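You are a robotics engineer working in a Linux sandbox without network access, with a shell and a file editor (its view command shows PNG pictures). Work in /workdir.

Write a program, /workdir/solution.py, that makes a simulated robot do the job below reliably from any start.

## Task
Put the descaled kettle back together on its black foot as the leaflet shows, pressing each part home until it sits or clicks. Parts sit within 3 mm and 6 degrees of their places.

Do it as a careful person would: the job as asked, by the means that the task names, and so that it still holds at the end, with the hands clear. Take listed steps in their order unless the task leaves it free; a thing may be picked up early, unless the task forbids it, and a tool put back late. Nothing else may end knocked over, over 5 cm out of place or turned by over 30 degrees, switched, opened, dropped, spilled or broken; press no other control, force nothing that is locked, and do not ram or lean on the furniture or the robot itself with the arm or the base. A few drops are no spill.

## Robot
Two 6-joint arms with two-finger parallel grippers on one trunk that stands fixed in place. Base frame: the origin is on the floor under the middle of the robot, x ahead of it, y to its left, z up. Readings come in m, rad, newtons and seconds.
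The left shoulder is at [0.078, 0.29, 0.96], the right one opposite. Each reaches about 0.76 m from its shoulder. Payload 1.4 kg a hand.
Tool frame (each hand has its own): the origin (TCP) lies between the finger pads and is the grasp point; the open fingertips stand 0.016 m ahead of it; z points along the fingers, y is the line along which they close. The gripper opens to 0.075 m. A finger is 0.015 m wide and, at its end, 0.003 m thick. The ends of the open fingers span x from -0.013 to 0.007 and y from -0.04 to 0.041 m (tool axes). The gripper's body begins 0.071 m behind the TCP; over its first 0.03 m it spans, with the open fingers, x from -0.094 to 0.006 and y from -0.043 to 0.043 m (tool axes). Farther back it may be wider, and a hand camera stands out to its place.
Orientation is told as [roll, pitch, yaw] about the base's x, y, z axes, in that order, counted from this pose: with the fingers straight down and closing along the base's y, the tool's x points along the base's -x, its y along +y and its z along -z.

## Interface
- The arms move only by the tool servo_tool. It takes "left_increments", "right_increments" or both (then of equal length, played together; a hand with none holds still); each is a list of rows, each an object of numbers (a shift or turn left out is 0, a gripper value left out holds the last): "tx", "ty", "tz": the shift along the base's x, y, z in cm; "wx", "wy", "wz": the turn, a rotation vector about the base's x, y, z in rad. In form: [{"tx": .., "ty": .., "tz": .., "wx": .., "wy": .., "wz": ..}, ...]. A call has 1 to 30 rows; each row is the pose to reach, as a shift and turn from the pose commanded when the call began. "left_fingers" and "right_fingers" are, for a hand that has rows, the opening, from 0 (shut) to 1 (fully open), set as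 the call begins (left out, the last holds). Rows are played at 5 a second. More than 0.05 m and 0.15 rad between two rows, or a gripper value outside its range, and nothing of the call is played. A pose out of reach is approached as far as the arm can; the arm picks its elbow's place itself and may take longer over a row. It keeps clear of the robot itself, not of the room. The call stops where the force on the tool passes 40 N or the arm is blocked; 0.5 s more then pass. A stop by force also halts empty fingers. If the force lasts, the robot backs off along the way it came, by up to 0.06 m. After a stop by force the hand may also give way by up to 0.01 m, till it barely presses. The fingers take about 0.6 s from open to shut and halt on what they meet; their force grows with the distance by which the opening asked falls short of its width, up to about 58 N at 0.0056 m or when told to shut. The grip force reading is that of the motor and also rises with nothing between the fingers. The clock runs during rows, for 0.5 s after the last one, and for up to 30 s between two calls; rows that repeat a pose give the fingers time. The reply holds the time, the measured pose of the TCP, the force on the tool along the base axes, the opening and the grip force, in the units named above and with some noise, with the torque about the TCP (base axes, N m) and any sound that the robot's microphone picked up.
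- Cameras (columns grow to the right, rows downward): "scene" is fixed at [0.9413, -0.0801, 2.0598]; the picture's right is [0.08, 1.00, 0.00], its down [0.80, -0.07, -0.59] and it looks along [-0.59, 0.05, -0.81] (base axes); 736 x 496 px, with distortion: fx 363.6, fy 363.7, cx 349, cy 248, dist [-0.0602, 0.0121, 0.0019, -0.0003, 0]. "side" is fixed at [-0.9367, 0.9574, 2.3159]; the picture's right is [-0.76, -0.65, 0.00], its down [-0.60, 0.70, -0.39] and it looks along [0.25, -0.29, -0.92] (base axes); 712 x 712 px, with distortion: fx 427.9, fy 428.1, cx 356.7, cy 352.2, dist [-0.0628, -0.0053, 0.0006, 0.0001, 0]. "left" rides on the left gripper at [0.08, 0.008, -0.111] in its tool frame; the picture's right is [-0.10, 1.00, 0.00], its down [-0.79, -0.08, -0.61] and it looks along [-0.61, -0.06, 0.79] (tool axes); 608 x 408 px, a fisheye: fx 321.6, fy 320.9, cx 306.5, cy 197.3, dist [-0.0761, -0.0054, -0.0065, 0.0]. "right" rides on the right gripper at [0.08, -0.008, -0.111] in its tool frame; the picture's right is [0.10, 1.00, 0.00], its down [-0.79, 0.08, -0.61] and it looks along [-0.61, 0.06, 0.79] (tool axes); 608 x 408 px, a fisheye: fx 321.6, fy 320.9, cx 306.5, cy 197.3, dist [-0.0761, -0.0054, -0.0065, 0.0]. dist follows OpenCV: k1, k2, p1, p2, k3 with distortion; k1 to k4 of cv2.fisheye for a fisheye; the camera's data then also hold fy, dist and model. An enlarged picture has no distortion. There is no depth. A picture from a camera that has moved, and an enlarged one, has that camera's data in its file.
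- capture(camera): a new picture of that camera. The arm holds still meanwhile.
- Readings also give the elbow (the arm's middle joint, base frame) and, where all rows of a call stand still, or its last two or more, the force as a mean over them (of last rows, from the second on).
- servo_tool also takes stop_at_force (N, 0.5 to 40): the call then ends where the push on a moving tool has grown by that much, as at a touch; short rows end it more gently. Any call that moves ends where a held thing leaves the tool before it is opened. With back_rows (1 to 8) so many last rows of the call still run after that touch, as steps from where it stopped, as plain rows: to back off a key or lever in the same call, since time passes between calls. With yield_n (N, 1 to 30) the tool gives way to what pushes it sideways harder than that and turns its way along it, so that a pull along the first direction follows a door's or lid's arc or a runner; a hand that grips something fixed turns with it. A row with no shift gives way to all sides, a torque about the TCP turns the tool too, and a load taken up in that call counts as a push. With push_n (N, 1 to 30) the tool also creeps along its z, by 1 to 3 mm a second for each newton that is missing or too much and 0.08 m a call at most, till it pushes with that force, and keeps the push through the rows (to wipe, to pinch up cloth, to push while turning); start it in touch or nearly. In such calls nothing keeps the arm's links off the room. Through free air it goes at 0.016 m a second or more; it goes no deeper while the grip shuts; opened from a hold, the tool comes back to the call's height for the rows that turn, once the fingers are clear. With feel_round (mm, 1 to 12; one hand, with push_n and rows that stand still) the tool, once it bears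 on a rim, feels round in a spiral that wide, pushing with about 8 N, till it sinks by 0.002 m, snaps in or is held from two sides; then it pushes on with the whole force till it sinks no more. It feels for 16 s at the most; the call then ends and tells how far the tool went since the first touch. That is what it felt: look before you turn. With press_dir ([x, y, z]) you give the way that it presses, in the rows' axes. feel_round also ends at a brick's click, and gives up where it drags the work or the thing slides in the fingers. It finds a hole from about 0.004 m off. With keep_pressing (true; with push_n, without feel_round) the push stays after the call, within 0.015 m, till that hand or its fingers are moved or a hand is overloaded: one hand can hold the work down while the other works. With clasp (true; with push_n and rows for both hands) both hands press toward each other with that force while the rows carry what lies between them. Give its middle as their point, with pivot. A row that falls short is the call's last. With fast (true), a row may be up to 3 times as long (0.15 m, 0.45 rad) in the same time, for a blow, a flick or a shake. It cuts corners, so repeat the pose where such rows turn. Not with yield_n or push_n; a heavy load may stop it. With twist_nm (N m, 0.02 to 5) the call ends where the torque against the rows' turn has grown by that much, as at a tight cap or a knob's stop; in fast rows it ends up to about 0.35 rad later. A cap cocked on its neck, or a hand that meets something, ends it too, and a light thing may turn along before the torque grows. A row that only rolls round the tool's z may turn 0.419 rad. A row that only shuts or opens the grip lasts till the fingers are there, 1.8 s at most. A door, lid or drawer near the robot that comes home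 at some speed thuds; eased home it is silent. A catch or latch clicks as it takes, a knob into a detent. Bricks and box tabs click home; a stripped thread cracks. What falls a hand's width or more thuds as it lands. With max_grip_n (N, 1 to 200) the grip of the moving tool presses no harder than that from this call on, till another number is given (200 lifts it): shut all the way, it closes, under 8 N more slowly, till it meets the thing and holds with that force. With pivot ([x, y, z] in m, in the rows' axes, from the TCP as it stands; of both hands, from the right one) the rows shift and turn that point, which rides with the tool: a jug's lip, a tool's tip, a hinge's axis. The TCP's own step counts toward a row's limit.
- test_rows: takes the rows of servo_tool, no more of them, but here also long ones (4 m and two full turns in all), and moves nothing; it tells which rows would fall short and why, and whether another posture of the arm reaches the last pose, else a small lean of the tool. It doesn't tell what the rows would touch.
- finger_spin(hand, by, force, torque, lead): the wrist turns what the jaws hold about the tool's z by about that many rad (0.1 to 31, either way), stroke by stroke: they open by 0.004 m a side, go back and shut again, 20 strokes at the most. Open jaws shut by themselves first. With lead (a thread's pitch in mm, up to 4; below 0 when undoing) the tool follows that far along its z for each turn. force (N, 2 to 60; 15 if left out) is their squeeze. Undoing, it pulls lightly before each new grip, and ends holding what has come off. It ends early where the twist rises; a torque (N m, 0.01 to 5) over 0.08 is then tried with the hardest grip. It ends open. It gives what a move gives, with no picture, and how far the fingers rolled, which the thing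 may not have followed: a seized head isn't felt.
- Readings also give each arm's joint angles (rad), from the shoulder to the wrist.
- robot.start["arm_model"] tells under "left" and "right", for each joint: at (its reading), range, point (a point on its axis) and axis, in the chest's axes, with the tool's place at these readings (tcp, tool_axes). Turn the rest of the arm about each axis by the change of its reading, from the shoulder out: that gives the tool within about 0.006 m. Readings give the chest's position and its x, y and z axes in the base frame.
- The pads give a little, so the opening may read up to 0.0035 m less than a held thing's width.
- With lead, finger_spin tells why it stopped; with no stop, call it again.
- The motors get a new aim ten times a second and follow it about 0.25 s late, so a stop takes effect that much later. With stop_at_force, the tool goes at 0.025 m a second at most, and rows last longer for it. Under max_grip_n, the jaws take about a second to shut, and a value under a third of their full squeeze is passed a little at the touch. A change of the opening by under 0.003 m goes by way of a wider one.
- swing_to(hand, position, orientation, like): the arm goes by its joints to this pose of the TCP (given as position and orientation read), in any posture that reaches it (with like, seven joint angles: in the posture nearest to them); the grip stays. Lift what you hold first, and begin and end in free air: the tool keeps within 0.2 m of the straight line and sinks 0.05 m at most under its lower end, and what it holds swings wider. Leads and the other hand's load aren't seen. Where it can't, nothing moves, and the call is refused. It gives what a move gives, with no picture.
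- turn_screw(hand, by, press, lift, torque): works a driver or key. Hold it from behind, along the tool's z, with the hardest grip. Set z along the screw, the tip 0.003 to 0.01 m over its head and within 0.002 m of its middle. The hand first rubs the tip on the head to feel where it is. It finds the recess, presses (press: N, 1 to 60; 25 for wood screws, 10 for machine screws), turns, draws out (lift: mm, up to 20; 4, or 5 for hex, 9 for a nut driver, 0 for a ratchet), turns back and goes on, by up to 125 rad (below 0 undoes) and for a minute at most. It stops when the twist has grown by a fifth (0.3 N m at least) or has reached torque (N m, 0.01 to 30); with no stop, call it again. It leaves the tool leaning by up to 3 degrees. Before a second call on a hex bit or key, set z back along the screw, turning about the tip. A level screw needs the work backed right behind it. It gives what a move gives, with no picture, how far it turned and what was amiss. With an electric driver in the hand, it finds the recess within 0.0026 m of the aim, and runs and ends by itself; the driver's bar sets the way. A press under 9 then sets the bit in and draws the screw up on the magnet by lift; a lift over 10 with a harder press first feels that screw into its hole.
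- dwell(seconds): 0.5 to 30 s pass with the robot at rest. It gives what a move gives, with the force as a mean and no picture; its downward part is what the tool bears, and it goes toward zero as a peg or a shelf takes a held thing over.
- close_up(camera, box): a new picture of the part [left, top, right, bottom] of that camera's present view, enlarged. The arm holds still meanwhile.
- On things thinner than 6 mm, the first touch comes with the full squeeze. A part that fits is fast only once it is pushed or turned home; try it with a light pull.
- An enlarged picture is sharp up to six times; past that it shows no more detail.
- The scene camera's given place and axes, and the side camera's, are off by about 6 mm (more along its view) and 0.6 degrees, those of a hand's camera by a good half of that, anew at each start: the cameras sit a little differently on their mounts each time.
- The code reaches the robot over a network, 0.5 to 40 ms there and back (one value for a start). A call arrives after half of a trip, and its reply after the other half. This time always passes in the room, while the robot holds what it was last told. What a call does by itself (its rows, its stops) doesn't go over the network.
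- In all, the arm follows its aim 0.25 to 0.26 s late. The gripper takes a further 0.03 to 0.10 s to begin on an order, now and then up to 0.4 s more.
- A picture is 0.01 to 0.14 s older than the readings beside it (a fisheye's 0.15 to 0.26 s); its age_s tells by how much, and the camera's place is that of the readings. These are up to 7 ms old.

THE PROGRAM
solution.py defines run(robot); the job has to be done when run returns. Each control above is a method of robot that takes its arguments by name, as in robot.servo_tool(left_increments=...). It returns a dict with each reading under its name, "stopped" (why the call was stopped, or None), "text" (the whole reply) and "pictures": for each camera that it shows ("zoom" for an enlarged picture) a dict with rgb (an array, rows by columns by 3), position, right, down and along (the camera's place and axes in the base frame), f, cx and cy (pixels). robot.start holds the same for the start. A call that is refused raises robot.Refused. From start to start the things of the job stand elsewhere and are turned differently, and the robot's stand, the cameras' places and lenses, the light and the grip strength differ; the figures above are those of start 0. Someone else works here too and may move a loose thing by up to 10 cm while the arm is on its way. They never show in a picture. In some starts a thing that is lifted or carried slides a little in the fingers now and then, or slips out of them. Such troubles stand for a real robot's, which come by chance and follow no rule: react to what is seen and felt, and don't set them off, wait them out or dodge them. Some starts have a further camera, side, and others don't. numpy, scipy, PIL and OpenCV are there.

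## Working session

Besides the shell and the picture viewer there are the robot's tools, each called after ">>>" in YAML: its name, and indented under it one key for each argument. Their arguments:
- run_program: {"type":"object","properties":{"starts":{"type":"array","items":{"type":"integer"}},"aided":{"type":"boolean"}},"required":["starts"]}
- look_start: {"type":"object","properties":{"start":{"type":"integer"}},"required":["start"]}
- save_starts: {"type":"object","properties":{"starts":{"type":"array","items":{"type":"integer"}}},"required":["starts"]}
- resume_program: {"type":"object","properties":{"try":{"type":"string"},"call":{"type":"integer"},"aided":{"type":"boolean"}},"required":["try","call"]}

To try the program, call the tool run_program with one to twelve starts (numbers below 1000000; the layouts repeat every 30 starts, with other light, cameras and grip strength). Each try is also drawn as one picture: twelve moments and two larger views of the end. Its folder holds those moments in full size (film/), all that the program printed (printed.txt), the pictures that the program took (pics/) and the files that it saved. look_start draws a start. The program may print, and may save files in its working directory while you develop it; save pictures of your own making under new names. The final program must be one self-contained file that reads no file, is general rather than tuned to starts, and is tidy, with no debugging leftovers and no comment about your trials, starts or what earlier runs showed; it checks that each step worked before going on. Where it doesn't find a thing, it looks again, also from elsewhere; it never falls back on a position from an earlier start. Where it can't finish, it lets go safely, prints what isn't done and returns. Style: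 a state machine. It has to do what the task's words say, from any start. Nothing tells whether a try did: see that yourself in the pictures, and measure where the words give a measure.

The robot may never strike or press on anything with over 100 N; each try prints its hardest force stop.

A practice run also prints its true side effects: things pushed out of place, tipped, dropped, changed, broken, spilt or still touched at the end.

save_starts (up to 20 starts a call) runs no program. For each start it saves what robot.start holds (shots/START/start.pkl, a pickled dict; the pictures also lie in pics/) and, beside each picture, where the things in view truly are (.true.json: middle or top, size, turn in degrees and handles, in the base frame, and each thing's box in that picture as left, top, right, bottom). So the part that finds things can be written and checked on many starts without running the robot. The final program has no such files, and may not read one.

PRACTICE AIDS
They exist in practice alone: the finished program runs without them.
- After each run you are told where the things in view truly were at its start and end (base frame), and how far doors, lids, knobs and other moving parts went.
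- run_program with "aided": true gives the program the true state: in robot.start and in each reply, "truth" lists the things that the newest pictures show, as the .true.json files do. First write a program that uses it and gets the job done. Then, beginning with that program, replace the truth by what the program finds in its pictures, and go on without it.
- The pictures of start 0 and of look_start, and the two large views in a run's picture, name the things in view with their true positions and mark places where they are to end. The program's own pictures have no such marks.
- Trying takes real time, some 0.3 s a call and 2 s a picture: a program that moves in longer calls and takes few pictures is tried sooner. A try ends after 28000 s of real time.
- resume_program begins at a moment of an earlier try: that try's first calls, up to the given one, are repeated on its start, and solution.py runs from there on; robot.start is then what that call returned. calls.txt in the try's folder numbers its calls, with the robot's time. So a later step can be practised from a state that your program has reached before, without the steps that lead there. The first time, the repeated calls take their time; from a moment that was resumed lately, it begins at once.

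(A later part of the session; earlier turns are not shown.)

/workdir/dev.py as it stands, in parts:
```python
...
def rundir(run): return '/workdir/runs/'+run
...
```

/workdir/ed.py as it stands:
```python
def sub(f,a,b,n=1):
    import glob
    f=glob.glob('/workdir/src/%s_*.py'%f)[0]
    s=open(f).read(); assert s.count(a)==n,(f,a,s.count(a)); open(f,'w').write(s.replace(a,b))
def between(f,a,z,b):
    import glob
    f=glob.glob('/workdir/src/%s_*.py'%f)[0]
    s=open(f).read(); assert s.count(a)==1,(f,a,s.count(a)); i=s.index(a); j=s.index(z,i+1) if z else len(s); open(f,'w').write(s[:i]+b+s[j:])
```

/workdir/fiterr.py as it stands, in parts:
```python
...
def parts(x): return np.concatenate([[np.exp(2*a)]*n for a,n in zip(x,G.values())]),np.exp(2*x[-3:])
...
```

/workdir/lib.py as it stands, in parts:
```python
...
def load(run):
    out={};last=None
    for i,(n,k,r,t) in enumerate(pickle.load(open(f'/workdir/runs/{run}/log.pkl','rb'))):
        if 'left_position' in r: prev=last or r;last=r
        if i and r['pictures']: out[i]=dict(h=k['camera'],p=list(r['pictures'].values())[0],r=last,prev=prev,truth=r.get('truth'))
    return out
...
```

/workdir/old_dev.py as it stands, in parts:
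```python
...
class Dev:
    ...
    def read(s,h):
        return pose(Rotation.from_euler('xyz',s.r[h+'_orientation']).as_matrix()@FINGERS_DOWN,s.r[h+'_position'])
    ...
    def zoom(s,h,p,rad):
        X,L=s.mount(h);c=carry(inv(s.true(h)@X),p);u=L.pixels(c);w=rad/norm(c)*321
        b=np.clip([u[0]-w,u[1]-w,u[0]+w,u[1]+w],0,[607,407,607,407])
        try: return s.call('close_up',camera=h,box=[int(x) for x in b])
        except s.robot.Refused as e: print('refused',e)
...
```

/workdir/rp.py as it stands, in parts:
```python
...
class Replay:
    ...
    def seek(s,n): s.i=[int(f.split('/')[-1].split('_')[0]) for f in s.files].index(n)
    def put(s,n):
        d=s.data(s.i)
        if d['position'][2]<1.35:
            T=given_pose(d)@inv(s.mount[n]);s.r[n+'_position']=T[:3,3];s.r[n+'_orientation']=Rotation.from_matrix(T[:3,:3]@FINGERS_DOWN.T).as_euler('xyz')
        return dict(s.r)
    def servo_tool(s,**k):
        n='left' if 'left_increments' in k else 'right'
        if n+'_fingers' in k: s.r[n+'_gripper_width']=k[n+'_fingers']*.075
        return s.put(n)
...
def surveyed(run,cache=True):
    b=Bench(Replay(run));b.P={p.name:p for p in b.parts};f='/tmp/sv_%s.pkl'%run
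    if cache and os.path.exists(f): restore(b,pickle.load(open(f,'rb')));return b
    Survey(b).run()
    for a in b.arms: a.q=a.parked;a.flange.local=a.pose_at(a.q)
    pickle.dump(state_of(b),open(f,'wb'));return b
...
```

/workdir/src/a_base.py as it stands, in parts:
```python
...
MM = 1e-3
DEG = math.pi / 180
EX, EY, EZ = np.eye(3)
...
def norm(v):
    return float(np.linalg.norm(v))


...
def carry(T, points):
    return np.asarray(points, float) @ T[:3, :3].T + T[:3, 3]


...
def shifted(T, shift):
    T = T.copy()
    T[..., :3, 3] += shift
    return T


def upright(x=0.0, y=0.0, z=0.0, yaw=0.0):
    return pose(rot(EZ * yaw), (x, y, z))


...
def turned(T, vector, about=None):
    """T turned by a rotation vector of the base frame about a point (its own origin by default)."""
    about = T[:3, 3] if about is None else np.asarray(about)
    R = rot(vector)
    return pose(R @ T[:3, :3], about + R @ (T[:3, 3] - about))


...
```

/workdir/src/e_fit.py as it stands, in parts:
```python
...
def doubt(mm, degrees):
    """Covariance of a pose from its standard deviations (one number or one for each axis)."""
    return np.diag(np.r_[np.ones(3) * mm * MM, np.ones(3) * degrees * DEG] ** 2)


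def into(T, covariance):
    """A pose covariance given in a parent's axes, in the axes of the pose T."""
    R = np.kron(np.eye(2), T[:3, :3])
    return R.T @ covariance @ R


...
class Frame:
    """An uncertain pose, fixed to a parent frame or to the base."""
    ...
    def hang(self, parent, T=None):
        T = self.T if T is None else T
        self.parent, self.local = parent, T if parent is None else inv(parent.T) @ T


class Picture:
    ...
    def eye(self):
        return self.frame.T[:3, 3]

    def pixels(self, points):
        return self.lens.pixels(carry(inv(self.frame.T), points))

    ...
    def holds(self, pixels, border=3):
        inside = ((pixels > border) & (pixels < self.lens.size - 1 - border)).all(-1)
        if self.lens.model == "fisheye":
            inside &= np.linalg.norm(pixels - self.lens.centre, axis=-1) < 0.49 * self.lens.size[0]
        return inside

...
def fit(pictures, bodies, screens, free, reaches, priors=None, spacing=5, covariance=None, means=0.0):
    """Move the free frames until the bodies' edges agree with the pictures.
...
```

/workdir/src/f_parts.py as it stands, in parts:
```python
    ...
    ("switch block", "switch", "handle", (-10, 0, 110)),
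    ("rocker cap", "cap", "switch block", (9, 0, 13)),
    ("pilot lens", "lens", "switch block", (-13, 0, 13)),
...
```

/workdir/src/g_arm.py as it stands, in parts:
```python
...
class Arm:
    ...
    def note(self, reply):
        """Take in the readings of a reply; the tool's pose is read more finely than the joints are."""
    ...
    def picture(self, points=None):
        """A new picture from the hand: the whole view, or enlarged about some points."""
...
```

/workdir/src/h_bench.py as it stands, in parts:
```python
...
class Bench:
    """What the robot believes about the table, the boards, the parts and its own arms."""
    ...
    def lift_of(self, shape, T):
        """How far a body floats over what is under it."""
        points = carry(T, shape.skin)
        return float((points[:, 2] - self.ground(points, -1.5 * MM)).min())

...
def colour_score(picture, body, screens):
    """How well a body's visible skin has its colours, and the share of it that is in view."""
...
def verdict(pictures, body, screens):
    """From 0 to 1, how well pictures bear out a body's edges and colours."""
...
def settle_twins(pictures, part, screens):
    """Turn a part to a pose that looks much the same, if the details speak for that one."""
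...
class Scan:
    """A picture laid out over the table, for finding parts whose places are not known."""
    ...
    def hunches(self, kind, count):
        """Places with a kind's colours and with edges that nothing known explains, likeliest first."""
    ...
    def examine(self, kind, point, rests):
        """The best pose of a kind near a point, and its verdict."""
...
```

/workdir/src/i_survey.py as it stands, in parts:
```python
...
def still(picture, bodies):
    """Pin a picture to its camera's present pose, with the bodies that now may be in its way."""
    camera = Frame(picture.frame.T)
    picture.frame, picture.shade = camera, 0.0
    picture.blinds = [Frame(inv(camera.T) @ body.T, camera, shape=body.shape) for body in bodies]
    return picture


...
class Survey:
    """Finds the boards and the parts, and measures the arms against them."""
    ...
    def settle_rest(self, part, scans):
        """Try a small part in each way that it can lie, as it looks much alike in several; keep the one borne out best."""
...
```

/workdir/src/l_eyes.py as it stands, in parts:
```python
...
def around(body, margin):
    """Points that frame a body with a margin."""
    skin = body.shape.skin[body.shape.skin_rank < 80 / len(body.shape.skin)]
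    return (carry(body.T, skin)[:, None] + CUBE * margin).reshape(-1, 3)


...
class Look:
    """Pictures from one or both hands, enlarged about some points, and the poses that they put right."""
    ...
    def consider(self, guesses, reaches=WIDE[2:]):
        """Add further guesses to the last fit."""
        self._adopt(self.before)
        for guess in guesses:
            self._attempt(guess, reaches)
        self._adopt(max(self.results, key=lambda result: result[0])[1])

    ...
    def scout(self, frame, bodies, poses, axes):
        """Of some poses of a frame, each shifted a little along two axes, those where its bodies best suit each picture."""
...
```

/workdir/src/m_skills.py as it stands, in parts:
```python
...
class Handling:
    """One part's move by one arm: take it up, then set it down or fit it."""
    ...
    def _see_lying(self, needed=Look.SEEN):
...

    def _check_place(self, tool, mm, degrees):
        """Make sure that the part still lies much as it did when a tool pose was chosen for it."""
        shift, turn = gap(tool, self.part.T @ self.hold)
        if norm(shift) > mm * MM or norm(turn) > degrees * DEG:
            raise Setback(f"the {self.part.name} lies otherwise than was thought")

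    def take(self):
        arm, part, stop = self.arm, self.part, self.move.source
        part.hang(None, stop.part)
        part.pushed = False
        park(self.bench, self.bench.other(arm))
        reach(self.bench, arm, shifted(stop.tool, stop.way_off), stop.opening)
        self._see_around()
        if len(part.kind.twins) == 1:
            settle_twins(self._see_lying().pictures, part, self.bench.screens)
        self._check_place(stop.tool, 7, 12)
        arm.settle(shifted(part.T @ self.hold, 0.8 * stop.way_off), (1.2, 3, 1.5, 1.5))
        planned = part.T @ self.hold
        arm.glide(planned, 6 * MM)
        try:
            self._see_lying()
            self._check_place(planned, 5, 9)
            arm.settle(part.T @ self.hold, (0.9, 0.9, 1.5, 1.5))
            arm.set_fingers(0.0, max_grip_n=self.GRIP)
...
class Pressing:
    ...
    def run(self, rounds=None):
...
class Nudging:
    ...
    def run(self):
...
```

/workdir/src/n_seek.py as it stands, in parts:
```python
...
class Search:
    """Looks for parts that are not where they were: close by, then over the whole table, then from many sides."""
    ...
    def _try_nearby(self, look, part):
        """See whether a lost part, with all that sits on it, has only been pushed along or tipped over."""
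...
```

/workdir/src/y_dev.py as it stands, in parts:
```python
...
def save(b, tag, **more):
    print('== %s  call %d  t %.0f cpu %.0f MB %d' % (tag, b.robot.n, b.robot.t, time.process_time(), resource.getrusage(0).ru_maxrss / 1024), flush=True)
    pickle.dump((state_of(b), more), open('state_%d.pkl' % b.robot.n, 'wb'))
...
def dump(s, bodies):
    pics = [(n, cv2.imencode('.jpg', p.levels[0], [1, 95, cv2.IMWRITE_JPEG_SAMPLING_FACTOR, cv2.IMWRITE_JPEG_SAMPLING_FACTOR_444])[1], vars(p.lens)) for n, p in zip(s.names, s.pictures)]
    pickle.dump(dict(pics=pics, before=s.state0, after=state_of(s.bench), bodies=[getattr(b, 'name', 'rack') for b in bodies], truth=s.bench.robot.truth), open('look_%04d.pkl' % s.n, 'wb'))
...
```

```bash
cd /workdir && tail -2 /tmp/r55.txt /tmp/r52.txt; pkill -f rp.py; (timeout 400 python3 rp.py 040:55 > /tmp/r55.txt 2>&1 &) ; (timeout 400 python3 rp.py 040:52 > /tmp/r52.txt 2>&1 &); sed -n '70,323p' src/h_bench.py
```

```text
    @property
    def lying(self):
        return [part for part in self.known if not self.holder(part)]

    def heard(self, sound):
        return sum(arm.heard[sound] for arm in self.arms)

    def open_catches(self, part=None):
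        """How many catches of the seated parts, and of a further one, have not been heard to take, or have given way since."""
        shut = self.heard("snap") - self.heard("pop") + self.catches_given_up
        return sum(each.kind.catch > 0 for each in self.parts if each.seated or each is part) - shut

    def clicked(self, part):
        return part.kind.catch > 0 and self.open_catches(part) <= 0

    def buried(self, part):
        """Whether a part lies under the heating plate."""
        return any(each.seated and each.kind.name == "plate" for each in self.parts[self.parts.index(part) + 1:])

    def holder(self, part):
        return next((arm for arm in self.arms if arm.tool in part.line()), None)

    def finals(self, site):
        """Each part's pose in the finished kettle, with the foot at a site unless it stands in place already."""
        poses = {}
        for part in self.parts:
            poses[part] = part.T if part.seated else poses[part.host] @ part.seat if part.host else site
        return poses

    def kettle_at(self, site):
        """Points on the finished kettle."""
        return np.vstack([carry(T, part.shape.skin[part.shape.skin_rank < 0.1]) for part, T in self.finals(site).items()])

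    @property
    def fixtures(self):
        return self.boards + self.known

    @property
    def screens(self):
        return self.fixtures + [piece for arm in self.arms for piece in arm.hand] + [self.stand]

    def in_zone(self, points, margin=-0.004):
        """Which points lie over the part of the table where the job's things may be."""
        own = carry(inv(self.rack.T), points)[..., :2]
        clear = (own[..., 0] < self.LEAFLET_CORNER[0] - 0.014 - margin) | (own[..., 1] > self.LEAFLET_CORNER[1] + margin)
        return clear & ((own > self.ROOM[:, 0] + margin) & (own < self.ROOM[:, 1] - margin)).all(-1)

    def may_lie(self, kind, point):
        """Whether a further part of a kind may lie at a point."""
        return self.in_zone(point) and all(norm(point - part.middle) > 1.5 * kind.girth
                                           for part in self.known if part.kind is kind)

    def other(self, arm):
        return self.arms[1 - self.arms.index(arm)]

    def ground(self, points, rim=0.0):
        """Height of the table, or of a board grown by a rim, under some points."""
        height = np.full(points.shape[:-1], TABLE_TOP)
        for board in self.boards:
            own = np.abs(carry(inv(board.T), points)[..., :2]) - np.array(BOARD[:2]) * MM
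            height[own.max(-1) < rim] = TABLE_TOP + BOARD[2] * MM
        return height

    def lift_of(self, shape, T):
        """How far a body floats over what is under it."""
        points = carry(T, shape.skin)
        return float((points[:, 2] - self.ground(points, -1.5 * MM)).min())

    def rest_of(self, kind, T, degrees):
        """The pose in which a part lies still on a level top, if one is that near to T."""
        ups = np.array([(rest @ spin)[2, :3] for rest in kind.rests for spin in kind.spins])
        up = ups[np.argmax(ups @ T[2, :3])]
        if kind.turns == Kind.ROUND:
            up = np.r_[unit(T[2, :2]) * norm(up[:2]), up[2]]
        if up @ T[2, :3] < math.cos(degrees * DEG):
            return None
        T = turned(T, swing(T[:3, :3] @ up, EZ), carry(T, kind.shape.middle))
        T = shifted(T, -EZ * self.lift_of(kind.shape, T))
        points = carry(T, kind.shape.skin)
        return T if points[:, 2].min() < self.ground(points.mean(0), 3 * MM) + MM else None


def share_seen(body, eye, screens):
    points = carry(body.T, body.shape.skin[body.shape.skin_from(carry(inv(body.T), eye), 150)])
    hidden = [screen.shape.hides(carry(inv(screen.T), eye), carry(inv(screen.T), points)) for screen in screens
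              if screen is not body and norm(screen.middle - body.middle) < 0.2 + screen.shape.radius]
    return 1 - np.any(hidden, axis=0).mean() if len(points) else 0.0


def colour_score(picture, body, screens):
    """How well a body's visible skin has its colours, and the share of it that is in view."""
    T, shape = body.T, body.shape
    index = shape.skin_from(carry(inv(T), picture.eye), 500)
    points = carry(T, shape.skin[index])
    seen = picture.open_to(points, [s for s in screens if s is not body])
    if seen.sum() < 3:
        return 0.0, 0.0
    colours = picture.sample(picture.pixels(points[seen])) / picture.white
    return float(likeness(colours, shape.skin_paint[index[seen]], picture.shade).mean()), float(seen.mean())


def verdict(pictures, body, screens):
    """From 0 to 1, how well pictures bear out a body's edges and colours."""
    total, weight, best_seen = 0.0, 1e-9, 0.0
    for picture in pictures:
        if picture.faces(body):
            colour, seen = colour_score(picture, body, screens)
            length, found = Match(picture, body, screens, MM, 3).support()
            total += found * min(1.0, 0.15 + 0.25 * picture.shade + colour)
            weight, best_seen = weight + length, max(best_seen, seen)
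    return total / weight * min(1.0, 0.4 + best_seen)


def settle_twins(pictures, part, screens):
    """Turn a part to a pose that looks much the same, if the details speak for that one."""
    screens = [screen for screen in screens if screen is not part]
    pictures = [picture for picture in pictures if picture.faces(part)]

    def promise(T):
        body, total = Frame(T, shape=part.shape), 0.0
        for picture in pictures:
            edges = picture.edges(part.middle, 3 * MM)
            agreement = edges.agreement(*outline_of(picture, [body], screens, 2 * edges.stride), np.zeros((1, 3)))[0]
            total += agreement * colour_score(picture, body, screens)[0]
        return total

    def evidence(body):
        matches, _ = fit(pictures, [body], screens, [body], (max(2, 0.06 * part.shape.radius / MM), 2, 1, 1), spacing=3)
        return sum(found - 0.3 * length for length, found in map(Match.support, matches)) * (1 + 0.05 * body.T[2, 2])

    if part.kind.twins:
        poses = [part.T] + sorted(part.T @ part.kind.twins, key=promise)[-3:]
        bodies = [Frame(T, None, doubt(1, (1.5, 1.5, 3)), part.shape) for T in poses]
        best = max(bodies, key=evidence)
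        if norm(gap(best.T, part.T)[1]) > 5 * DEG:
            part.hang(part.parent, best.T)


def at_height(picture, pixels, z):
    rays = picture.rays(pixels)
    return picture.eye + rays * (z - picture.eye[2]) / np.minimum(rays[..., 2:], -0.05)


def table_colour(pictures):
    """The table top's colour in a camera: the least red of what covers the work zone."""
    grid = np.array(list(itertools.product(np.arange(0.33, 0.63, 0.01), np.arange(-0.5, 0.5, 0.01), [TABLE_TOP])))
    pixels = [picture.pixels(grid) for picture in pictures]
    colours = np.vstack([picture.sample(at, 1)[picture.holds(at)] for picture, at in zip(pictures, pixels)])
    colours = colours[colours.sum(1) > np.percentile(colours.sum(1), 35)]
    return np.median(colours[np.argsort(colours[:, 0] / colours[:, 1])[:len(colours) // 2]], axis=0)


class Scan:
    """A picture laid out over the table, for finding parts whose places are not known."""

    STEP = 2 * MM
    HEIGHT = TABLE_TOP + 0.018

    def __init__(self, bench, picture):
        self.bench, self.picture = bench, picture
        self.shadows = {}
        x, y = np.meshgrid(*(np.arange(*span, self.STEP) for span in ZONE), indexing="ij")
        grid = np.stack([x, y, np.full_like(x, self.HEIGHT)], -1)
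        pixels = picture.pixels(grid)
        inside = picture.holds(pixels) & (np.linalg.norm(grid - picture.eye, axis=-1) < picture.lens.focal[0] / 650)
        window = (ndimage.find_objects(inside.astype(int)) or [np.s_[:3, :3]])[0]
        self.grid, self.inside = grid[window].astype(np.float32), inside[window]
        level = int(np.clip(math.log2(picture.scale(self.grid.mean((0, 1))) * self.STEP), 0, 4))
        self.colours = picture.sample(pixels[window], level) / picture.white
        self.covered = 1 - 0.95 * bareness(self.colours)
        logs, block = np.log(self.colours + 0.15), np.ones((3, 3), np.uint8)
        contrast = (cv2.dilate(logs, block) - cv2.erode(logs, block)).max(2)
        self.contrast = contrast ** 2 / (contrast ** 2 + 0.22 ** 2)

    def _shadow(self, body):
        """The cells that a known body accounts for."""
        T, shadow = self.shadows.get(id(body), (None, None))
        if T is None or np.abs(T - body.T).max() > 2e-3:
            eye, grid = self.picture.eye, self.grid[::2, ::2].reshape(-1, 3).astype(float)
            depth = TABLE_TOP + (BOARD[2] + 1) * MM if body in self.bench.boards else TABLE_TOP - 5 * MM
            points = carry(inv(body.T), eye + (grid - eye) * (depth - eye[2]) / (self.HEIGHT - eye[2]))
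            shadow = body.shape.hides(carry(inv(body.T), eye), points)
            if body in self.bench.boards:
                shadow |= np.abs((np.abs(points[:, :2]) / MM - BOARD[:2]).max(1)) < 3
            self.shadows[id(body)] = body.T, shadow
        return shadow

    def hunches(self, kind, count):
        """Places with a kind's colours and with edges that nothing known explains, likeliest first."""
        taken = np.any([self._shadow(body) for body in self.bench.fixtures + self.picture.blinds], axis=0)
        taken = taken.reshape(self.inside[::2, ::2].shape).repeat(2, 0).repeat(2, 1)[:len(self.grid), :self.grid.shape[1]]
        free = self.inside & ~ndimage.binary_dilation(taken) & self.bench.in_zone(self.grid)
        heat = likeness(self.colours, PAINT_NAMES.index(kind.paint)) * free
        if kind.paint == "copper":
            radii = np.hypot(*np.mgrid[-24:25, -24:25]) * self.STEP / MM
            steel = likeness(self.colours, PAINT_NAMES.index("steel")) * free
            rings = [(heat * self.contrast, abs(radii - 29) < 3), (steel, abs(radii - 41) < 6), (steel, radii < 22)]
            heat = np.prod([cv2.filter2D(layer.astype(np.float32), -1, ring / ring.sum()) for layer, ring in rings], axis=0)
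        else:
            heat *= self.covered * (0.1 + cv2.dilate(self.contrast * free, np.ones((3, 3))))
            heat = cv2.GaussianBlur(heat.astype(np.float32), (0, 0), 0.4 * kind.shape.radius / self.STEP)
        peaks = (heat == ndimage.maximum_filter(heat, int(1.4 * kind.shape.radius / self.STEP) | 1)) & (heat > 0.012)
        return self.grid[peaks][np.argsort(-heat[peaks])[:count]].astype(float)

    def examine(self, kind, point, rests):
        """The best pose of a kind near a point, and its verdict."""
        picture, shape, bench = self.picture, kind.shape, self.bench
        scale, edges = picture.scale(point), picture.edges(point, shape.radius / 12)
        guesses = []
        for rest in rests:
            point = at_height(picture, picture.pixels(point), bench.ground(point) + carry(rest, shape.middle)[2])
            for yaw in kind.yaws(rest, 15):
                T = upright(*point[:2], bench.ground(point), yaw) @ rest
                body = Frame(T, shape=shape)
                outline = outline_of(picture, [body], None, 2 * edges.stride)
                shift, worth = edges.slide(*outline, (shape.radius + 4 * MM) * scale)
                pixel, middle = picture.pixels(body.middle) + shift, body.middle
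                rise = bench.ground(at_height(picture, pixel, middle[2])) - bench.ground(point)
                body.local = shifted(T, at_height(picture, pixel, middle[2] + rise) - middle)
                guesses.append((worth * (0.3 + 0.7 * colour_score(picture, body, [])[0]), body.T))
        guesses.sort(key=lambda guess: -guess[0])
        results = [(0.0, None)]
        for worth, T in guesses[:4]:
            if worth > max(0.12, 0.8 * guesses[0][0]):
                results.append(self._polish(kind, T))
        return max(results, key=lambda result: result[0])

    def _polish(self, kind, T):
        bench, reach = self.bench, max(2.5, 0.14 * kind.shape.radius / MM)
        uneven = np.ptp(bench.ground(carry(T, kind.shape.skin), 3 * MM) + bench.ground(carry(T, kind.shape.skin), -3 * MM)) > 0
        tilt = 12 if uneven else 3
        pivot = Frame(pose(None, carry(T, kind.shape.middle)), None, doubt((8, 8, 3 if uneven else 1), (tilt, tilt, 12)))
        body = Frame(inv(pivot.T) @ T, pivot, shape=kind.shape)
        fit([self.picture], [body], bench.known, [pivot], (reach, 0.7 * reach, 0.4 * reach, 1.5, 1), spacing=3)
        return verdict([self.picture], body, bench.fixtures), body.T

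    def find(self, kind, rests, count):
        """Verdicts and poses of what looks like a kind, best first."""
        results = []
        for point in self.hunches(kind, count):
            results.append(self.examine(kind, point, rests))
            if results[-1][0] > 0.72:
                break
        return sorted([result for result in results if result[0] > 0.25], key=lambda result: -result[0])

    def find_board(self, board, side):
        """Lay a board where the most wood is, on one side of the robot."""
        wood = np.where(self.inside, likeness(self.colours, PAINT_NAMES.index("wood")) - 0.3, 0).astype(np.float32)
        heat = cv2.blur(wood, tuple(round(2 * size * MM / self.STEP) for size in BOARD[1::-1]), borderType=cv2.BORDER_CONSTANT)
        x, y, _ = self.grid.reshape(-1, 3)[np.where(self.grid[..., 1] * side > 0, heat, -1).argmax()]
        board.local, board.covariance = upright(x, y, TABLE_TOP), doubt((20, 20, 0.05), (0.02, 0.02, 4))
        matches, _ = fit([self.picture], [board], [], [board], (28, 20, 12, 8, 5, 3, 1.5))
        return score(matches)
tail: option used in invalid context -- 2
```

```bash
cd /workdir && sed -n 1,125p src/l_eyes.py; sed -n '/^def verdict/,/^$/p;/^def colour_score/,/^$/p' src/*.py
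```

```text
# ------------------------------------------------------------- close looks

CUBE = np.vstack([np.eye(3), -np.eye(3)])
PINCH = np.array([0, 0, 7]) * MM


def around(body, margin):
    """Points that frame a body with a margin."""
    skin = body.shape.skin[body.shape.skin_rank < 80 / len(body.shape.skin)]
    return (carry(body.T, skin)[:, None] + CUBE * margin).reshape(-1, 3)


def slide_doubt(part, mm, degrees):
    """Covariance of a held part for a slide along the pads and a turn about the pinch."""
    back = inv(part.local)
    A = np.kron(np.eye(2), back[:3, :3])
    A[:3, 3:] = skew(carry(back, PINCH)) @ back[:3, :3]
    return A @ doubt(np.array([1, 0.3, 1]) * mm, np.array([0.5, 1, 0.5]) * degrees) @ A.T


class Look:
    """Pictures from one or both hands, enlarged about some points, and the poses that they put right."""

    NEAR = (3.5, 2.2, 1.4, 0.9, 0.6)
    WIDE = (11, 8, 5.5) + NEAR
    SEEN = 0.28
    CELL = 0.025

    def __init__(self, bench, arms, points=None):
        self.bench, self.tools = bench, [arm.tool for arm in arms]
        self.pictures = [arm.picture(points) for arm in arms]
        self.bodies, self.before, self.results = [], {}, []
        for picture in self.pictures:
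            picture.shade = SHADE

    def verdict(self, body):
        return verdict(self.pictures, body, self.bench.screens)

    def least_verdict(self, bodies):
        """The best verdict on any of some bodies, in the picture where that is worst; a picture that hides them has no say."""
        screens = self.bench.screens
        verdicts = [[verdict([picture], body, screens) for body in bodies if colour_score(picture, body, screens)[1] > 0.3]
                    for picture in self.pictures]
        return min([max(each) for each in verdicts if each], default=0.5)

    @staticmethod
    def _adopt(belief):
        for frame, state in belief.items():
            frame.local, frame.covariance = state

    @staticmethod
    def _eased(slop, covariance):
        """A hand's likely slop: the less sure the last one has become, the nearer to none."""
        return blend(np.eye(4), slop, max(0.75, 1 - 0.5 * np.trace(covariance[:3, :3]) / np.trace(Arm.SLOP[:3, :3])))

    def _attempt(self, guess, reaches):
        frames, middle = list(self.before), self.bodies[0].middle
        self._adopt(guess)
        priors = [self._eased(*self.before[frame]) if frame in self.tools else frame.local for frame in frames]
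        matches, covariance = fit(self.pictures, self.bodies, self.bench.screens, frames, reaches, priors)
        unseen = min(abs((self.bodies[0].middle - middle) @ unit(middle - picture.eye)) for picture in self.pictures)
        others = [match for match in matches if match.body is not self.bodies[0]] or matches
        worth = (score(others) + score(matches, self.bodies[0])) / 2 * np.interp(unseen, (0, 7 * MM), (1, 0.88))
        worth -= 0.04 * (reaches != self.NEAR)
        self.results.append((worth, {frame: (frame.local, covariance[6 * i:6 * i + 6, 6 * i:6 * i + 6])
                                     for i, frame in enumerate(frames)}))
        self._adopt(self.before)

    def fit(self, bodies, free, guesses=()):
        """Fit some frames and the hands' own slop, as they stand and then by each guess at what has changed.

        A guess gives frames other poses and covariances; it has to do clearly better to be believed, the
        more so if it moves the first body along the line of sight. The frames keep what has been learnt of them.
        """
        self.bodies, self.results = bodies, []
        self.before = {frame: (frame.local, frame.covariance) for frame in free + self.tools}
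        self._attempt({}, self.NEAR)
        self._attempt({}, self.WIDE)
        self.consider(guesses, self.WIDE[1:])

    def consider(self, guesses, reaches=WIDE[2:]):
        """Add further guesses to the last fit."""
        self._adopt(self.before)
        for guess in guesses:
            self._attempt(guess, reaches)
        self._adopt(max(self.results, key=lambda result: result[0])[1])

    def _displacement(self, picture, bodies):
        """The shift across a picture's view after which some bodies' outlines suit it best."""
        middle = bodies[0].middle
        edges = picture.edges(middle, 2 * MM)
        outline = outline_of(picture, bodies, self.bench.screens, 2 * edges.stride)
        slid, _ = edges.slide(*outline, self.CELL * picture.scale(middle))
        return picture.eye + picture.rays(picture.pixels(middle) + slid) * norm(middle - picture.eye) - middle

    def realignments(self, bodies, riders):
        """Guesses at where the hands are: by how each sees some bodies, or by how the second sees what rides with the first."""
        choices = [[-self._displacement(picture, bodies) for picture in self.pictures]]
        for picture, shift in zip(self.pictures[1:], choices[0][1:]):
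            across, along = shift + self._displacement(picture, riders), unit(bodies[0].middle - picture.eye)
            choices += [[across + along * depth * MM, shift] for depth in (0, -9, 9)]
        return [{tool: (inv(tool.parent.T) @ shifted(tool.T, shift), 2 * Arm.SLOP) for tool, shift in zip(self.tools, shifts)}
                for shifts in choices]

    def scout(self, frame, bodies, poses, axes):
        """Of some poses of a frame, each shifted a little along two axes, those where its bodies best suit each picture."""
        pitch = np.clip(bodies[0].shape.radius / 14, MM, 2.1 * MM)
        steps = np.arange(-round(self.CELL / 2 / pitch), round(self.CELL / 2 / pitch) + 1) * pitch
        shifts = np.array(list(itertools.product(steps, steps))) @ axes
        screens = [screen for screen in self.bench.screens if frame not in screen.line()]
        for picture in self.pictures:
            finds = []
            for T in poses:
                there = Frame(T)
                moved = [Frame(inv(frame.T) @ body.T, there, shape=body.shape) for body in bodies]
                if picture.faces(moved[0]):
                    edges = picture.edges(moved[0].middle, 1.5 * pitch)
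                    worths = edges.agreement(*outline_of(picture, moved, moved, 4 * edges.stride), shifts)
                    there.local = shifted(T, shifts[worths.argmax()])
                    colour, seen = colour_score(picture, moved[0], screens)
                    finds.append((worths.max() * (0.3 + 0.7 * colour) * min(1.0, 2 * seen), there.local))
            for _, T in sorted(finds, key=lambda find: -find[0])[:4 // len(self.pictures)]:
                yield frame.local @ inv(frame.T) @ T
def colour_score(picture, body, screens):
    """How well a body's visible skin has its colours, and the share of it that is in view."""
    T, shape = body.T, body.shape
    index = shape.skin_from(carry(inv(T), picture.eye), 500)
    points = carry(T, shape.skin[index])
    seen = picture.open_to(points, [s for s in screens if s is not body])
    if seen.sum() < 3:
        return 0.0, 0.0
    colours = picture.sample(picture.pixels(points[seen])) / picture.white
    return float(likeness(colours, shape.skin_paint[index[seen]], picture.shade).mean()), float(seen.mean())

def verdict(pictures, body, screens):
    """From 0 to 1, how well pictures bear out a body's edges and colours."""
    total, weight, best_seen = 0.0, 1e-9, 0.0
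    for picture in pictures:
        if picture.faces(body):
            colour, seen = colour_score(picture, body, screens)
            length, found = Match(picture, body, screens, MM, 3).support()
            total += found * min(1.0, 0.15 + 0.25 * picture.shade + colour)
            weight, best_seen = weight + length, max(best_seen, seen)
    return total / weight * min(1.0, 0.4 + best_seen)
```

```bash
cd /workdir && cat > /tmp/m.py <<'E'
import glob,json,numpy as np
from PIL import Image,ImageDraw
fs=sorted(glob.glob('runs/040_start52/pics/*.png'),key=lambda f:int(f.split('/')[-1].split('_')[0]))
def crop(f,P,r=.022):
    d=json.load(open(f[:-3]+'json'))
    if 'zoom' not in f: return
    v=np.array(P)-d['position'];z=v@d['along']
    if z<.05 or z>.24: return
    u=d['cx']+d['f']*(v@d['right'])/z;w=d['cy']+d['f']*(v@d['down'])/z;im=Image.open(f);s=d['f']*r/z
    if not(.25*im.width<u<.75*im.width and .2*im.height<w<.8*im.height):return
    c=im.convert('RGB').crop((int(u-s),int(w-s),int(u+s),int(w+s))).resize((190,190));ImageDraw.Draw(c).text((2,2),f.split('/')[-1][:-9],fill='yellow');return c
a=[c for f in fs for c in [crop(f,(.263,-.077,.750))] if c][:6]
b=[c for f in fs if int(f.split('/')[-1].split('_')[0])>700 for c in [crop(f,(.425,.076,.921))] if c]
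b=b[::max(1,len(b)//12)][:12];o=Image.new('RGB',(1140,570))
for i,c in enumerate(a):o.paste(c,(190*i,0))
for i,c in enumerate(b):o.paste(c,(190*(i%6),190+190*(i//6)))
o.save('/tmp/a.png')
E
python3 /tmp/m.py; sed -n 126,150p src/l_eyes.py; grep -n "def cap_shape" -A5 src/f_parts.py; sleep 20; cat /tmp/r55.txt /tmp/r52.txt | cut -c1-200 | tail -50
```

```text
    def shoves(self, frame, bodies, reach):
        """Guesses at where a thing that stands on the table may have been pushed to, and how it may have been turned."""
        bench, steps, level = self.bench, np.arange(-reach, reach + MM, self.CELL), np.array([EX, EY])
        others = [body for body in bench.lying if frame not in body.line()]
        shifts = np.array([shift for shift in itertools.product(steps, steps, [0]) if norm(shift) < reach + self.CELL / 2])
        shifts[:, 2] = bench.ground(frame.middle + shifts) - bench.ground(frame.middle)
        places = [T for T in self.scout(frame, bodies, [shifted(frame.T, shift) for shift in shifts], level)
                  if all(norm(carry(T, frame.shape.middle) - body.middle) > body.kind.girth for body in others)]
        turns = [turned(T, EZ * turn, T[:3, 3] if T[2, 2] > 0.9 else carry(T, frame.shape.middle))
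                 for T in places[:3] for turn in steps / self.CELL * 9 * DEG]
        for T in self.scout(frame, bodies, turns, level):
            yield {frame: (T, into(T, doubt((4, 4, 1), (0.5, 0.5, 8))))}

    def tumbles(self, part):
        """Guesses at how a part on the table may have turned or tipped over where it is."""
        place = *part.middle[:2], self.bench.ground(part.middle)
        poses = [upright(*place, yaw) @ rest for rest in part.kind.rests for yaw in part.kind.yaws(rest, 12)]
        return [{part: (T, into(T, doubt((4, 4, 1.5), (4, 4, 8))))} for T in self.scout(part, [part], poses, np.array([EX, EY]))]

    def slips(self, part):
        """Guesses at how a part may have slid in the fingers: along the pads, about the pinch, or along its own rim."""
        turns = [turned(part.local, EY * turn * DEG, PINCH) for turn in (0, -7, 7, -15, 15, -24, 24, -35, 35)]
        spins = [part.local @ upright(yaw=turn * DEG) for turn in (-5, 5, -10, 10, -16, 16) if part.kind.turns == 1]
        for local in self.scout(part, [part], part.parent.T @ np.array(turns + spins), part.parent.T[:3, ::2].T):
91:def cap_shape():
92-    return Shape(0.7).box("red", (-11, 11), (-9.5, 9.5), (8, 17), 2.5).hull("red", peg_corners(4, 4, 8)).finish()
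93-
94-
95-def lens_shape():
96-    return Shape(0.6).lathe("orange", [(0, 0), (1.6, 0), (3, 1), (3, 8), (6, 8), (6, 16.2), (4, 18.65), (0, 18.65)]).finish()
040_start55 75s ['control block off 10 tilt 179/0', 'kettle handle UNKNOWN']
040_start52 48s []
```

View /tmp/a.png

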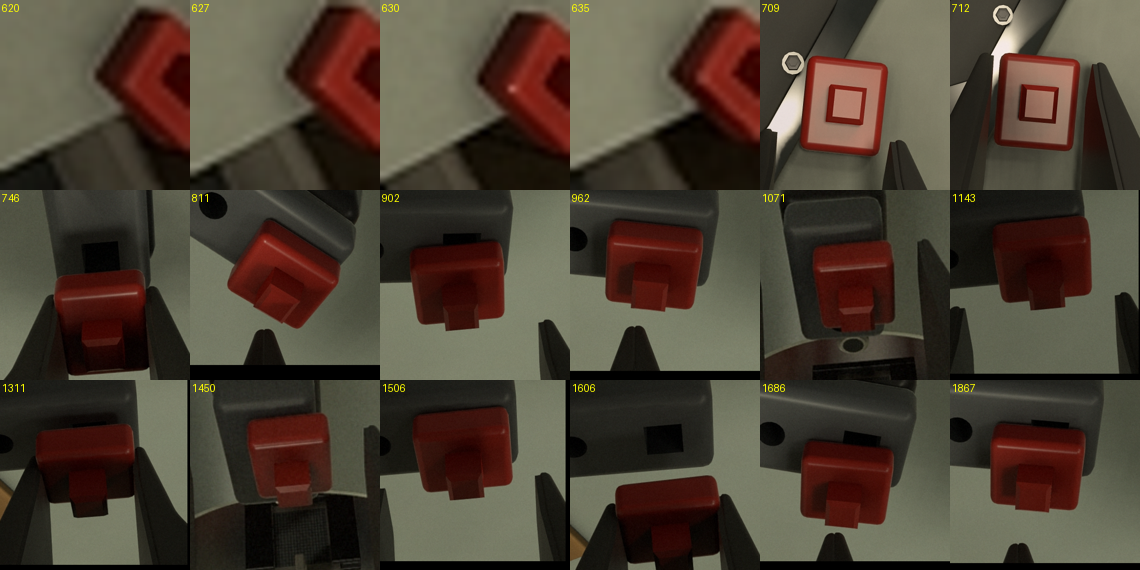

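```bash
cd /workdir && ls runs/040_start52/pics | grep png | sort -n | awk -F_ '$1>695 && $1<750' | tr '\n' ' '; echo; ls runs/040_start55/pics | grep png | sort -n | awk -F_ '$1>560' | tr '\n' ' ' | sed 's/.png//g'; echo
cat > /tmp/h.py <<'E'
exec(open('/workdir/rp.py').read())
DBG=0
b=Bench(Replay('040_start55'));S=Survey(b);keep={}
Survey.settle_rest=lambda s,p,sc: keep.update(sc=sc)
se=Survey.search
def search(s,p,sc,c,e):
    r=se(s,p,sc,c,e)
    if p.name=='handle': print('search',len(sc),c,e,round(r[0],2),None if r[1] is None else (carry(r[1],p.shape.middle),r[1][2,:3],r[1][:3,2]),flush=True)
    return r
Survey.search=search
S.run();sc=keep['sc'];h=[p for p in b.parts if p.name=='handle'][0];P=[s.picture for s in sc]
try: pickle.dump((sc,S.scene),open('/tmp/sc55.pkl','wb'))
except Exception as e: print('nopickle',e)
print('rests',[r[2,:3] for r in h.kind.rests])
for i,s in enumerate(sc):
    if s.picture.holds(s.picture.pixels(np.array([.566,-.189,.759]))):
        print(i,'hunch',[round(norm(x[:2]-(.566,-.189))/MM) for x in s.hunches(h.kind,4)],end=' ')
        w,T=s.examine(h.kind,np.array([.566,-.189,.759]),h.kind.rests)
        if T is None: print();continue
        body=Frame(T,None,doubt(3,4),h.shape);fit(P,[body],b.fixtures,[body],(4,2.5,1.5,1),spacing=3)
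        print(round(w,2),round(verdict(P,body,b.fixtures),2),'col %.2f'%colour_score(s.picture,body,b.fixtures)[0],body.middle/MM,body.T[2,:3],body.T[:3,2],flush=True)
E
(timeout 170 python3 /tmp/h.py > /tmp/h.txt 2>&1 &)
cat > /tmp/c.py <<'E'
exec(open('/workdir/rp.py').read())
DBG=0
b=surveyed('040_start52');S=Survey(b);Q=Search(S);cap=b.P['rocker cap']
for p in b.parts[:b.parts.index(cap)]: p.hang(p.host,p.goal if p.host else upright(.386,-.006,.74,69*DEG));p.seated=True
print('survey',cap.middle/MM,cap.T[2,:3])
ns=[(int(f.split('/')[-1].split('_')[0]),f.split('_')[-1][:-4]) for f in b.robot.files];ns=[x for x in ns if 712<x[0]<740 and x[1]!='zoom'];scans=[]
T0=cap.T
for n,c in ns:
    arm=b.arms[c=='right'];b.robot.seek(n);b.robot.r[c+'_gripper_width']=.075;arm.note(b.robot.put(c));cap.local=T0;cap.known=False
    look=Look(b,[arm]);look.fit(b.fixtures,[]);Q._try_nearby(look,cap)
    print(n,c,cap.known,cap.middle/MM,cap.T[2,:3],'lift %.1f'%(b.lift_of(cap.shape,cap.T)/MM),'v %.2f'%look.verdict(cap),[(round(w,2),round(r[cap][0][2,2],1)) for w,r in look.results],flush=True)
    scans.append(Scan(b,still(look.pictures[0],arm.hand)));cap.known=True
    S.settle_rest(cap,scans);print('  settled',cap.middle/MM,cap.T[2,:3],flush=True)
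E
timeout 70 python3 /tmp/c.py 2>&1 | tail -12 | cut -c1-260
```

```text
697_zoom.png 701_zoom.png 702_zoom.png 703_zoom.png 708_right.png 709_zoom.png 712_zoom.png 722_right.png 723_zoom.png 724_zoom.png 729_left.png 730_zoom.png 735_zoom.png 742_zoom.png 746_zoom.png 747_zoom.png 
566_zoom 567_zoom 576_zoom 577_zoom 579_zoom 580_zoom 586_zoom 587_zoom 592_zoom 593_zoom 594_zoom 595_zoom 596_zoom 597_zoom 598_zoom 599_zoom 600_zoom 603_left 606_left 609_left 612_left 616_left 619_left 622_left 627_right 630_right 633_right 636_right 640_right 643_right 646_right 648_zoom 650_zoom 651_zoom 652_zoom 653_zoom 654_zoom 655_zoom 656_zoom 657_zoom 660_left 663_left 666_left 669_left 673_left 676_left 679_left 683_right 686_right 690_right 693_right 697_right 700_right 703_right 705_zoom 706_zoom 707_zoom 708_zoom 709_zoom 710_zoom 711_zoom 712_zoom 713_zoom 717_left 720_left 723_left 726_left 730_left 733_left 736_left 740_right 743_right 746_right 749_right 754_right 757_right 760_right 
survey [258.28 -90.04 748.55] [ 0.  0. -1.]
722 right True [257.09 -91.52 748.51] [ 0.01  0.   -1.  ] lift -0.0 v 0.88 [(np.float64(0.88), np.float64(-1.0)), (np.float64(0.84), np.float64(-1.0)), (np.float64(0.84), np.float64(-1.0)), (np.float64(0.84), np.float64(-1.0)), (np.float64(0.83), np.float64(-1
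  settled [260.09 -96.81 747.83] [-0.01  0.02  1.  ]
729 left True [255.05 -89.66 747.4 ] [-0.78 -0.01  0.62] lift -0.5 v 0.96 [(np.float64(0.77), np.float64(-1.0)), (np.float64(0.73), np.float64(-1.0)), (np.float64(0.72), np.float64(-1.0)), (np.float64(0.72), np.float64(-1.0)), (np.float64(0.69), np.float64(-1.
  settled [255.29 -90.36 745.54] [-0.76 -0.    0.65]
```

```bash
cd /workdir && python3 - <<'E'
import json,numpy as np
from PIL import Image
o=Image.new('RGB',(1200,600))
for i,n in enumerate('712_zoom 722_right 729_left 730_zoom 735_zoom 742_zoom'.split()):
    o.paste(Image.open('runs/040_start52/pics/%s.png'%n).resize((400,268)),(400*(i%3),300*(i//3)))
o.save('/tmp/a.png')
E
cat /tmp/h.txt | cut -c1-230; ls -la /tmp/sc55.pkl
```

```text
search 1 6 False 0.39 (array([ 0.43, -0.01,  0.75]), array([-0.04,  1.  , -0.02]), array([-0.82,  0.57, -0.02]))
ls: cannot access '/tmp/sc55.pkl': No such file or directory
```

View /tmp/a.png

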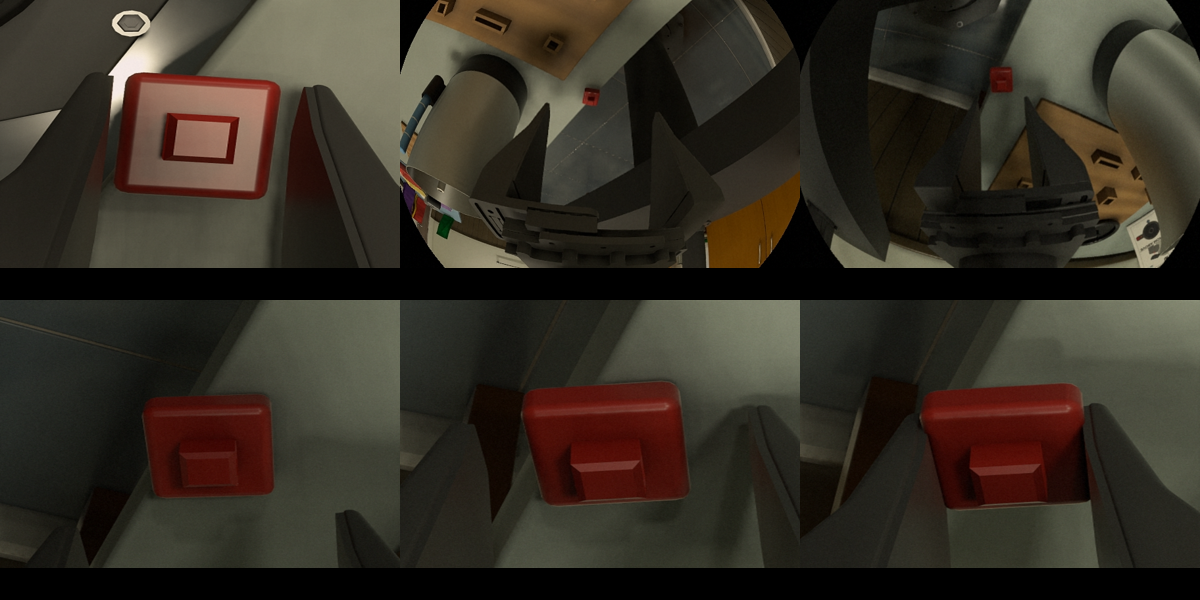

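```bash
cd /workdir && cat /tmp/h.txt | cut -c1-230; PYTHONPATH=. python3 - <<'E'
from ed import *
sub('h','def settle_twins(pictures, part, screens):','def settle_twins(pictures, part, screens, twins=None):')
sub('h','sorted(part.T @ part.kind.twins, key=promise)','sorted(part.T @ (twins or part.kind.twins), key=promise)')
sub('f','''def lens_shape():''','''# The cap turned over, with its head in the same place.
CAP_OVER = turned(np.eye(4), EX * math.pi, EZ * 12.5 * MM)


def lens_shape():''')
sub('m','''            settle_twins(self._see_lying().pictures, part, self.bench.screens)
''','''            self._check_side(self._see_lying().pictures[0])
''')
sub('m','''    def _check_place(self, tool''','''    def _check_side(self, picture):
        """Tell by its details which way the part faces; a cap that has given trouble may only seem to stand."""
        bench, part = self.bench, self.part
        settle_twins([picture], part, bench.screens)
        if part.kind.name == "cap" and part.T[2, 2] > 0.9 and (part.spurned or part.brought):
            settle_twins([picture], part, bench.screens, [CAP_OVER])
            lift, sight = bench.lift_of(part.shape, part.T), part.middle - picture.eye
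            if part.T[2, 2] < 0 and lift < 0.012:
                part.hang(None, shifted(part.T, -sight * lift / sight[2]))

    def _check_place(self, tool''')
E
cat > /tmp/c.py <<'E'
exec(open('/workdir/rp.py').read())
DBG=0
b=surveyed('040_start52');cap=b.P['rocker cap'];cap.brought=True
for p in b.parts: p.known=p is cap
def test(run,n,c,P):
    R=b.robot;R.files=sorted(glob.glob(rundir(run)+'/pics/*.png'),key=lambda f:int(f.split('/')[-1].split('_')[0]))
    arm=b.arms[c=='right'];R.seek(n);R.r[c+'_gripper_width']=.036;arm.note(R.put(c));cap.hang(None,upright(*P))
    look=Look(b,[arm],around(cap,.012));look.fit([cap],[cap])
    poses=[upright(P[0]+dx,P[1]+dy,P[2],y) for y in np.arange(0,180,12)*DEG for dx in(-.01,.01) for dy in (-.01,.01)]
    look.consider([{cap:(T,into(T,doubt((4,4,1.5),(4,4,8))))} for T in look.scout(cap,[cap],poses,np.array([EX,EY]))])
    H=Handling.__new__(Handling);H.bench,H.part=b,cap;print(run,n,'v %.2f'%look.verdict(cap),cap.middle/MM,cap.T[2,:3],end=' -> ')
    H._check_side(look.pictures[0]);print(cap.middle/MM,cap.T[2,:3],flush=True)
test('040_start52',730,'left',(.258,-.088,.74));test('040_start52',735,'left',(.258,-.088,.736))
for c in ('right',): test('040_start52',1071,c,(.425,.068,.905))
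for run,P in (('040_start56',(.513,-.281,.748)),('040_start58',(.53,-.278,.748))):
    k=0
    for f in sorted(glob.glob(rundir(run)+'/pics/*zoom.json')):
        d=json.load(open(f));v=np.array(P)-d['position'];z=v@d['along'];W,H=Image.open(f[:-4]+'png').size
        if .05<z<.2 and abs((d['cx']+d['f']*(v@d['right'])/z)/W-.5)<.3 and abs((d['cy']+d['f']*(v@d['down'])/z)/H-.5)<.35 and k<1:
            k+=1;test(run,int(f.split('/')[-1].split('_')[0]),'right',P)
E
timeout 60 python3 /tmp/c.py 2>&1 | tail -12 | cut -c1-260; cat /tmp/h.txt | cut -c1-230
```

```text
search 1 6 False 0.39 (array([ 0.43, -0.01,  0.75]), array([-0.04,  1.  , -0.02]), array([-0.82,  0.57, -0.02]))
040_start52 730 v 1.00 [255.58 -87.72 746.47] [-0.03 -0.02  1.  ] -> [256.27 -90.24 748.57] [-0.01  0.   -1.  ]
040_start52 735 v 0.98 [258.81 -87.11 744.22] [-0.06 -0.01  1.  ] -> [259.49 -89.2  748.57] [-0.01 -0.   -1.  ]
040_start52 1071 v 0.69 [411.55  56.38 912.42] [ 0.05 -0.02  1.  ] -> [411.55  56.38 912.42] [ 0.05 -0.02  1.  ]
040_start56 755 v 0.74 [ 527.96 -285.66  756.33] [-0.   -0.19  0.98] -> [ 527.96 -285.66  756.33] [-0.   -0.19  0.98]
040_start58 671 v 0.90 [ 533.46 -290.21  762.4 ] [ 0.1  -0.02  0.99] -> [ 533.46 -290.21  762.4 ] [ 0.1  -0.02  0.99]
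search 1 6 False 0.39 (array([ 0.43, -0.01,  0.75]), array([-0.04,  1.  , -0.02]), array([-0.82,  0.57, -0.02]))
search 14 3 False 0.36 (array([0.18, 0.2 , 0.75]), array([ 0.07,  1.  , -0.01]), array([-0.03, -1.  , -0.01]))
```

```bash
cd /workdir && for i in $(seq 80); do pgrep -f /tmp/h.py >/dev/null || break; sleep 1; done; cat /tmp/h.txt | cut -c1-230; ls -la /tmp/sc55.pkl
```

```text
search 1 6 False 0.39 (array([ 0.43, -0.01,  0.75]), array([-0.04,  1.  , -0.02]), array([-0.82,  0.57, -0.02]))
search 14 3 False 0.36 (array([0.18, 0.2 , 0.75]), array([ 0.07,  1.  , -0.01]), array([-0.03, -1.  , -0.01]))
search 14 3 True 0.36 (array([0.18, 0.2 , 0.75]), array([ 0.07,  1.  , -0.01]), array([-0.03, -1.  , -0.01]))
rests [array([ 0.  , -1.  ,  0.02]), array([0.  , 1.  , 0.02]), array([-1.  ,  0.  ,  0.02]), array([0.96, 0.  , 0.29]), array([-0.,  0., -1.])]
0 hunch [498, 43, 643, 413] 0.43 0.47 col 0.85 [ 563.11 -197.01  754.15] [0.01 1.   0.06] [-0.83  0.55  0.06]
1 hunch [468, 358, 299, 654] 0.64 0.47 col 0.95 [ 563.2  -197.05  754.06] [0.01 1.   0.06] [-0.83  0.55  0.06]
2 hunch [568, 359, 522, 578] 0.04 0.01 col 0.00 [512.35 -41.41 748.1 ] [-0.03 -1.   -0.02] [-0.9  -0.44 -0.02]
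3 hunch [582, 484, 289] 0.02 0.04 col 1.00 [ 639.11 -166.46  753.16] [ 0.03 -1.    0.03] [0.97 0.26 0.03]
4 hunch [531, 526, 173, 475] 0.51 0.05 col 1.00 [547.95 -31.07 752.2 ] [-0.01  1.    0.02] [ 0.66 -0.75  0.02]
7 hunch [487, 412, 430, 206] 
8 hunch [391, 457, 333, 48] 0.85 0.28 col 0.85 [ 572.68 -194.88  751.6 ] [0.06 1.   0.02] [-0.85  0.53  0.02]
9 hunch [41, 408, 268, 210] 0.7 0.32 col 0.79 [ 568.82 -191.12  752.56] [-0.02  1.    0.01] [-0.86  0.52  0.01]
10 hunch [39, 362, 152, 167] 0.85 0.54 col 0.91 [ 564.51 -194.77  757.04] [0.13 0.99 0.04] [-0.86  0.51  0.04]
11 hunch [45, 387, 303, 234] 0.73 0.45 col 1.00 [ 564.27 -197.3   753.78] [0.04 1.   0.03] [-0.84  0.54  0.03]
12 hunch [47, 400, 432, 203] 0.67 0.4 col 1.00 [ 567.17 -199.27  752.52] [ 0.11  0.99 -0.  ] [-0.84  0.55 -0.  ]
13 hunch [414, 475, 55, 361] 0.49 0.05 col 0.91 [ 601.55 -113.46  748.19] [0.96 0.02 0.29] [ 0.1  -0.95  0.29]
-rw-r--r-- 1 agent agent 164475666 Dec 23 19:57 /tmp/sc55.pkl
```

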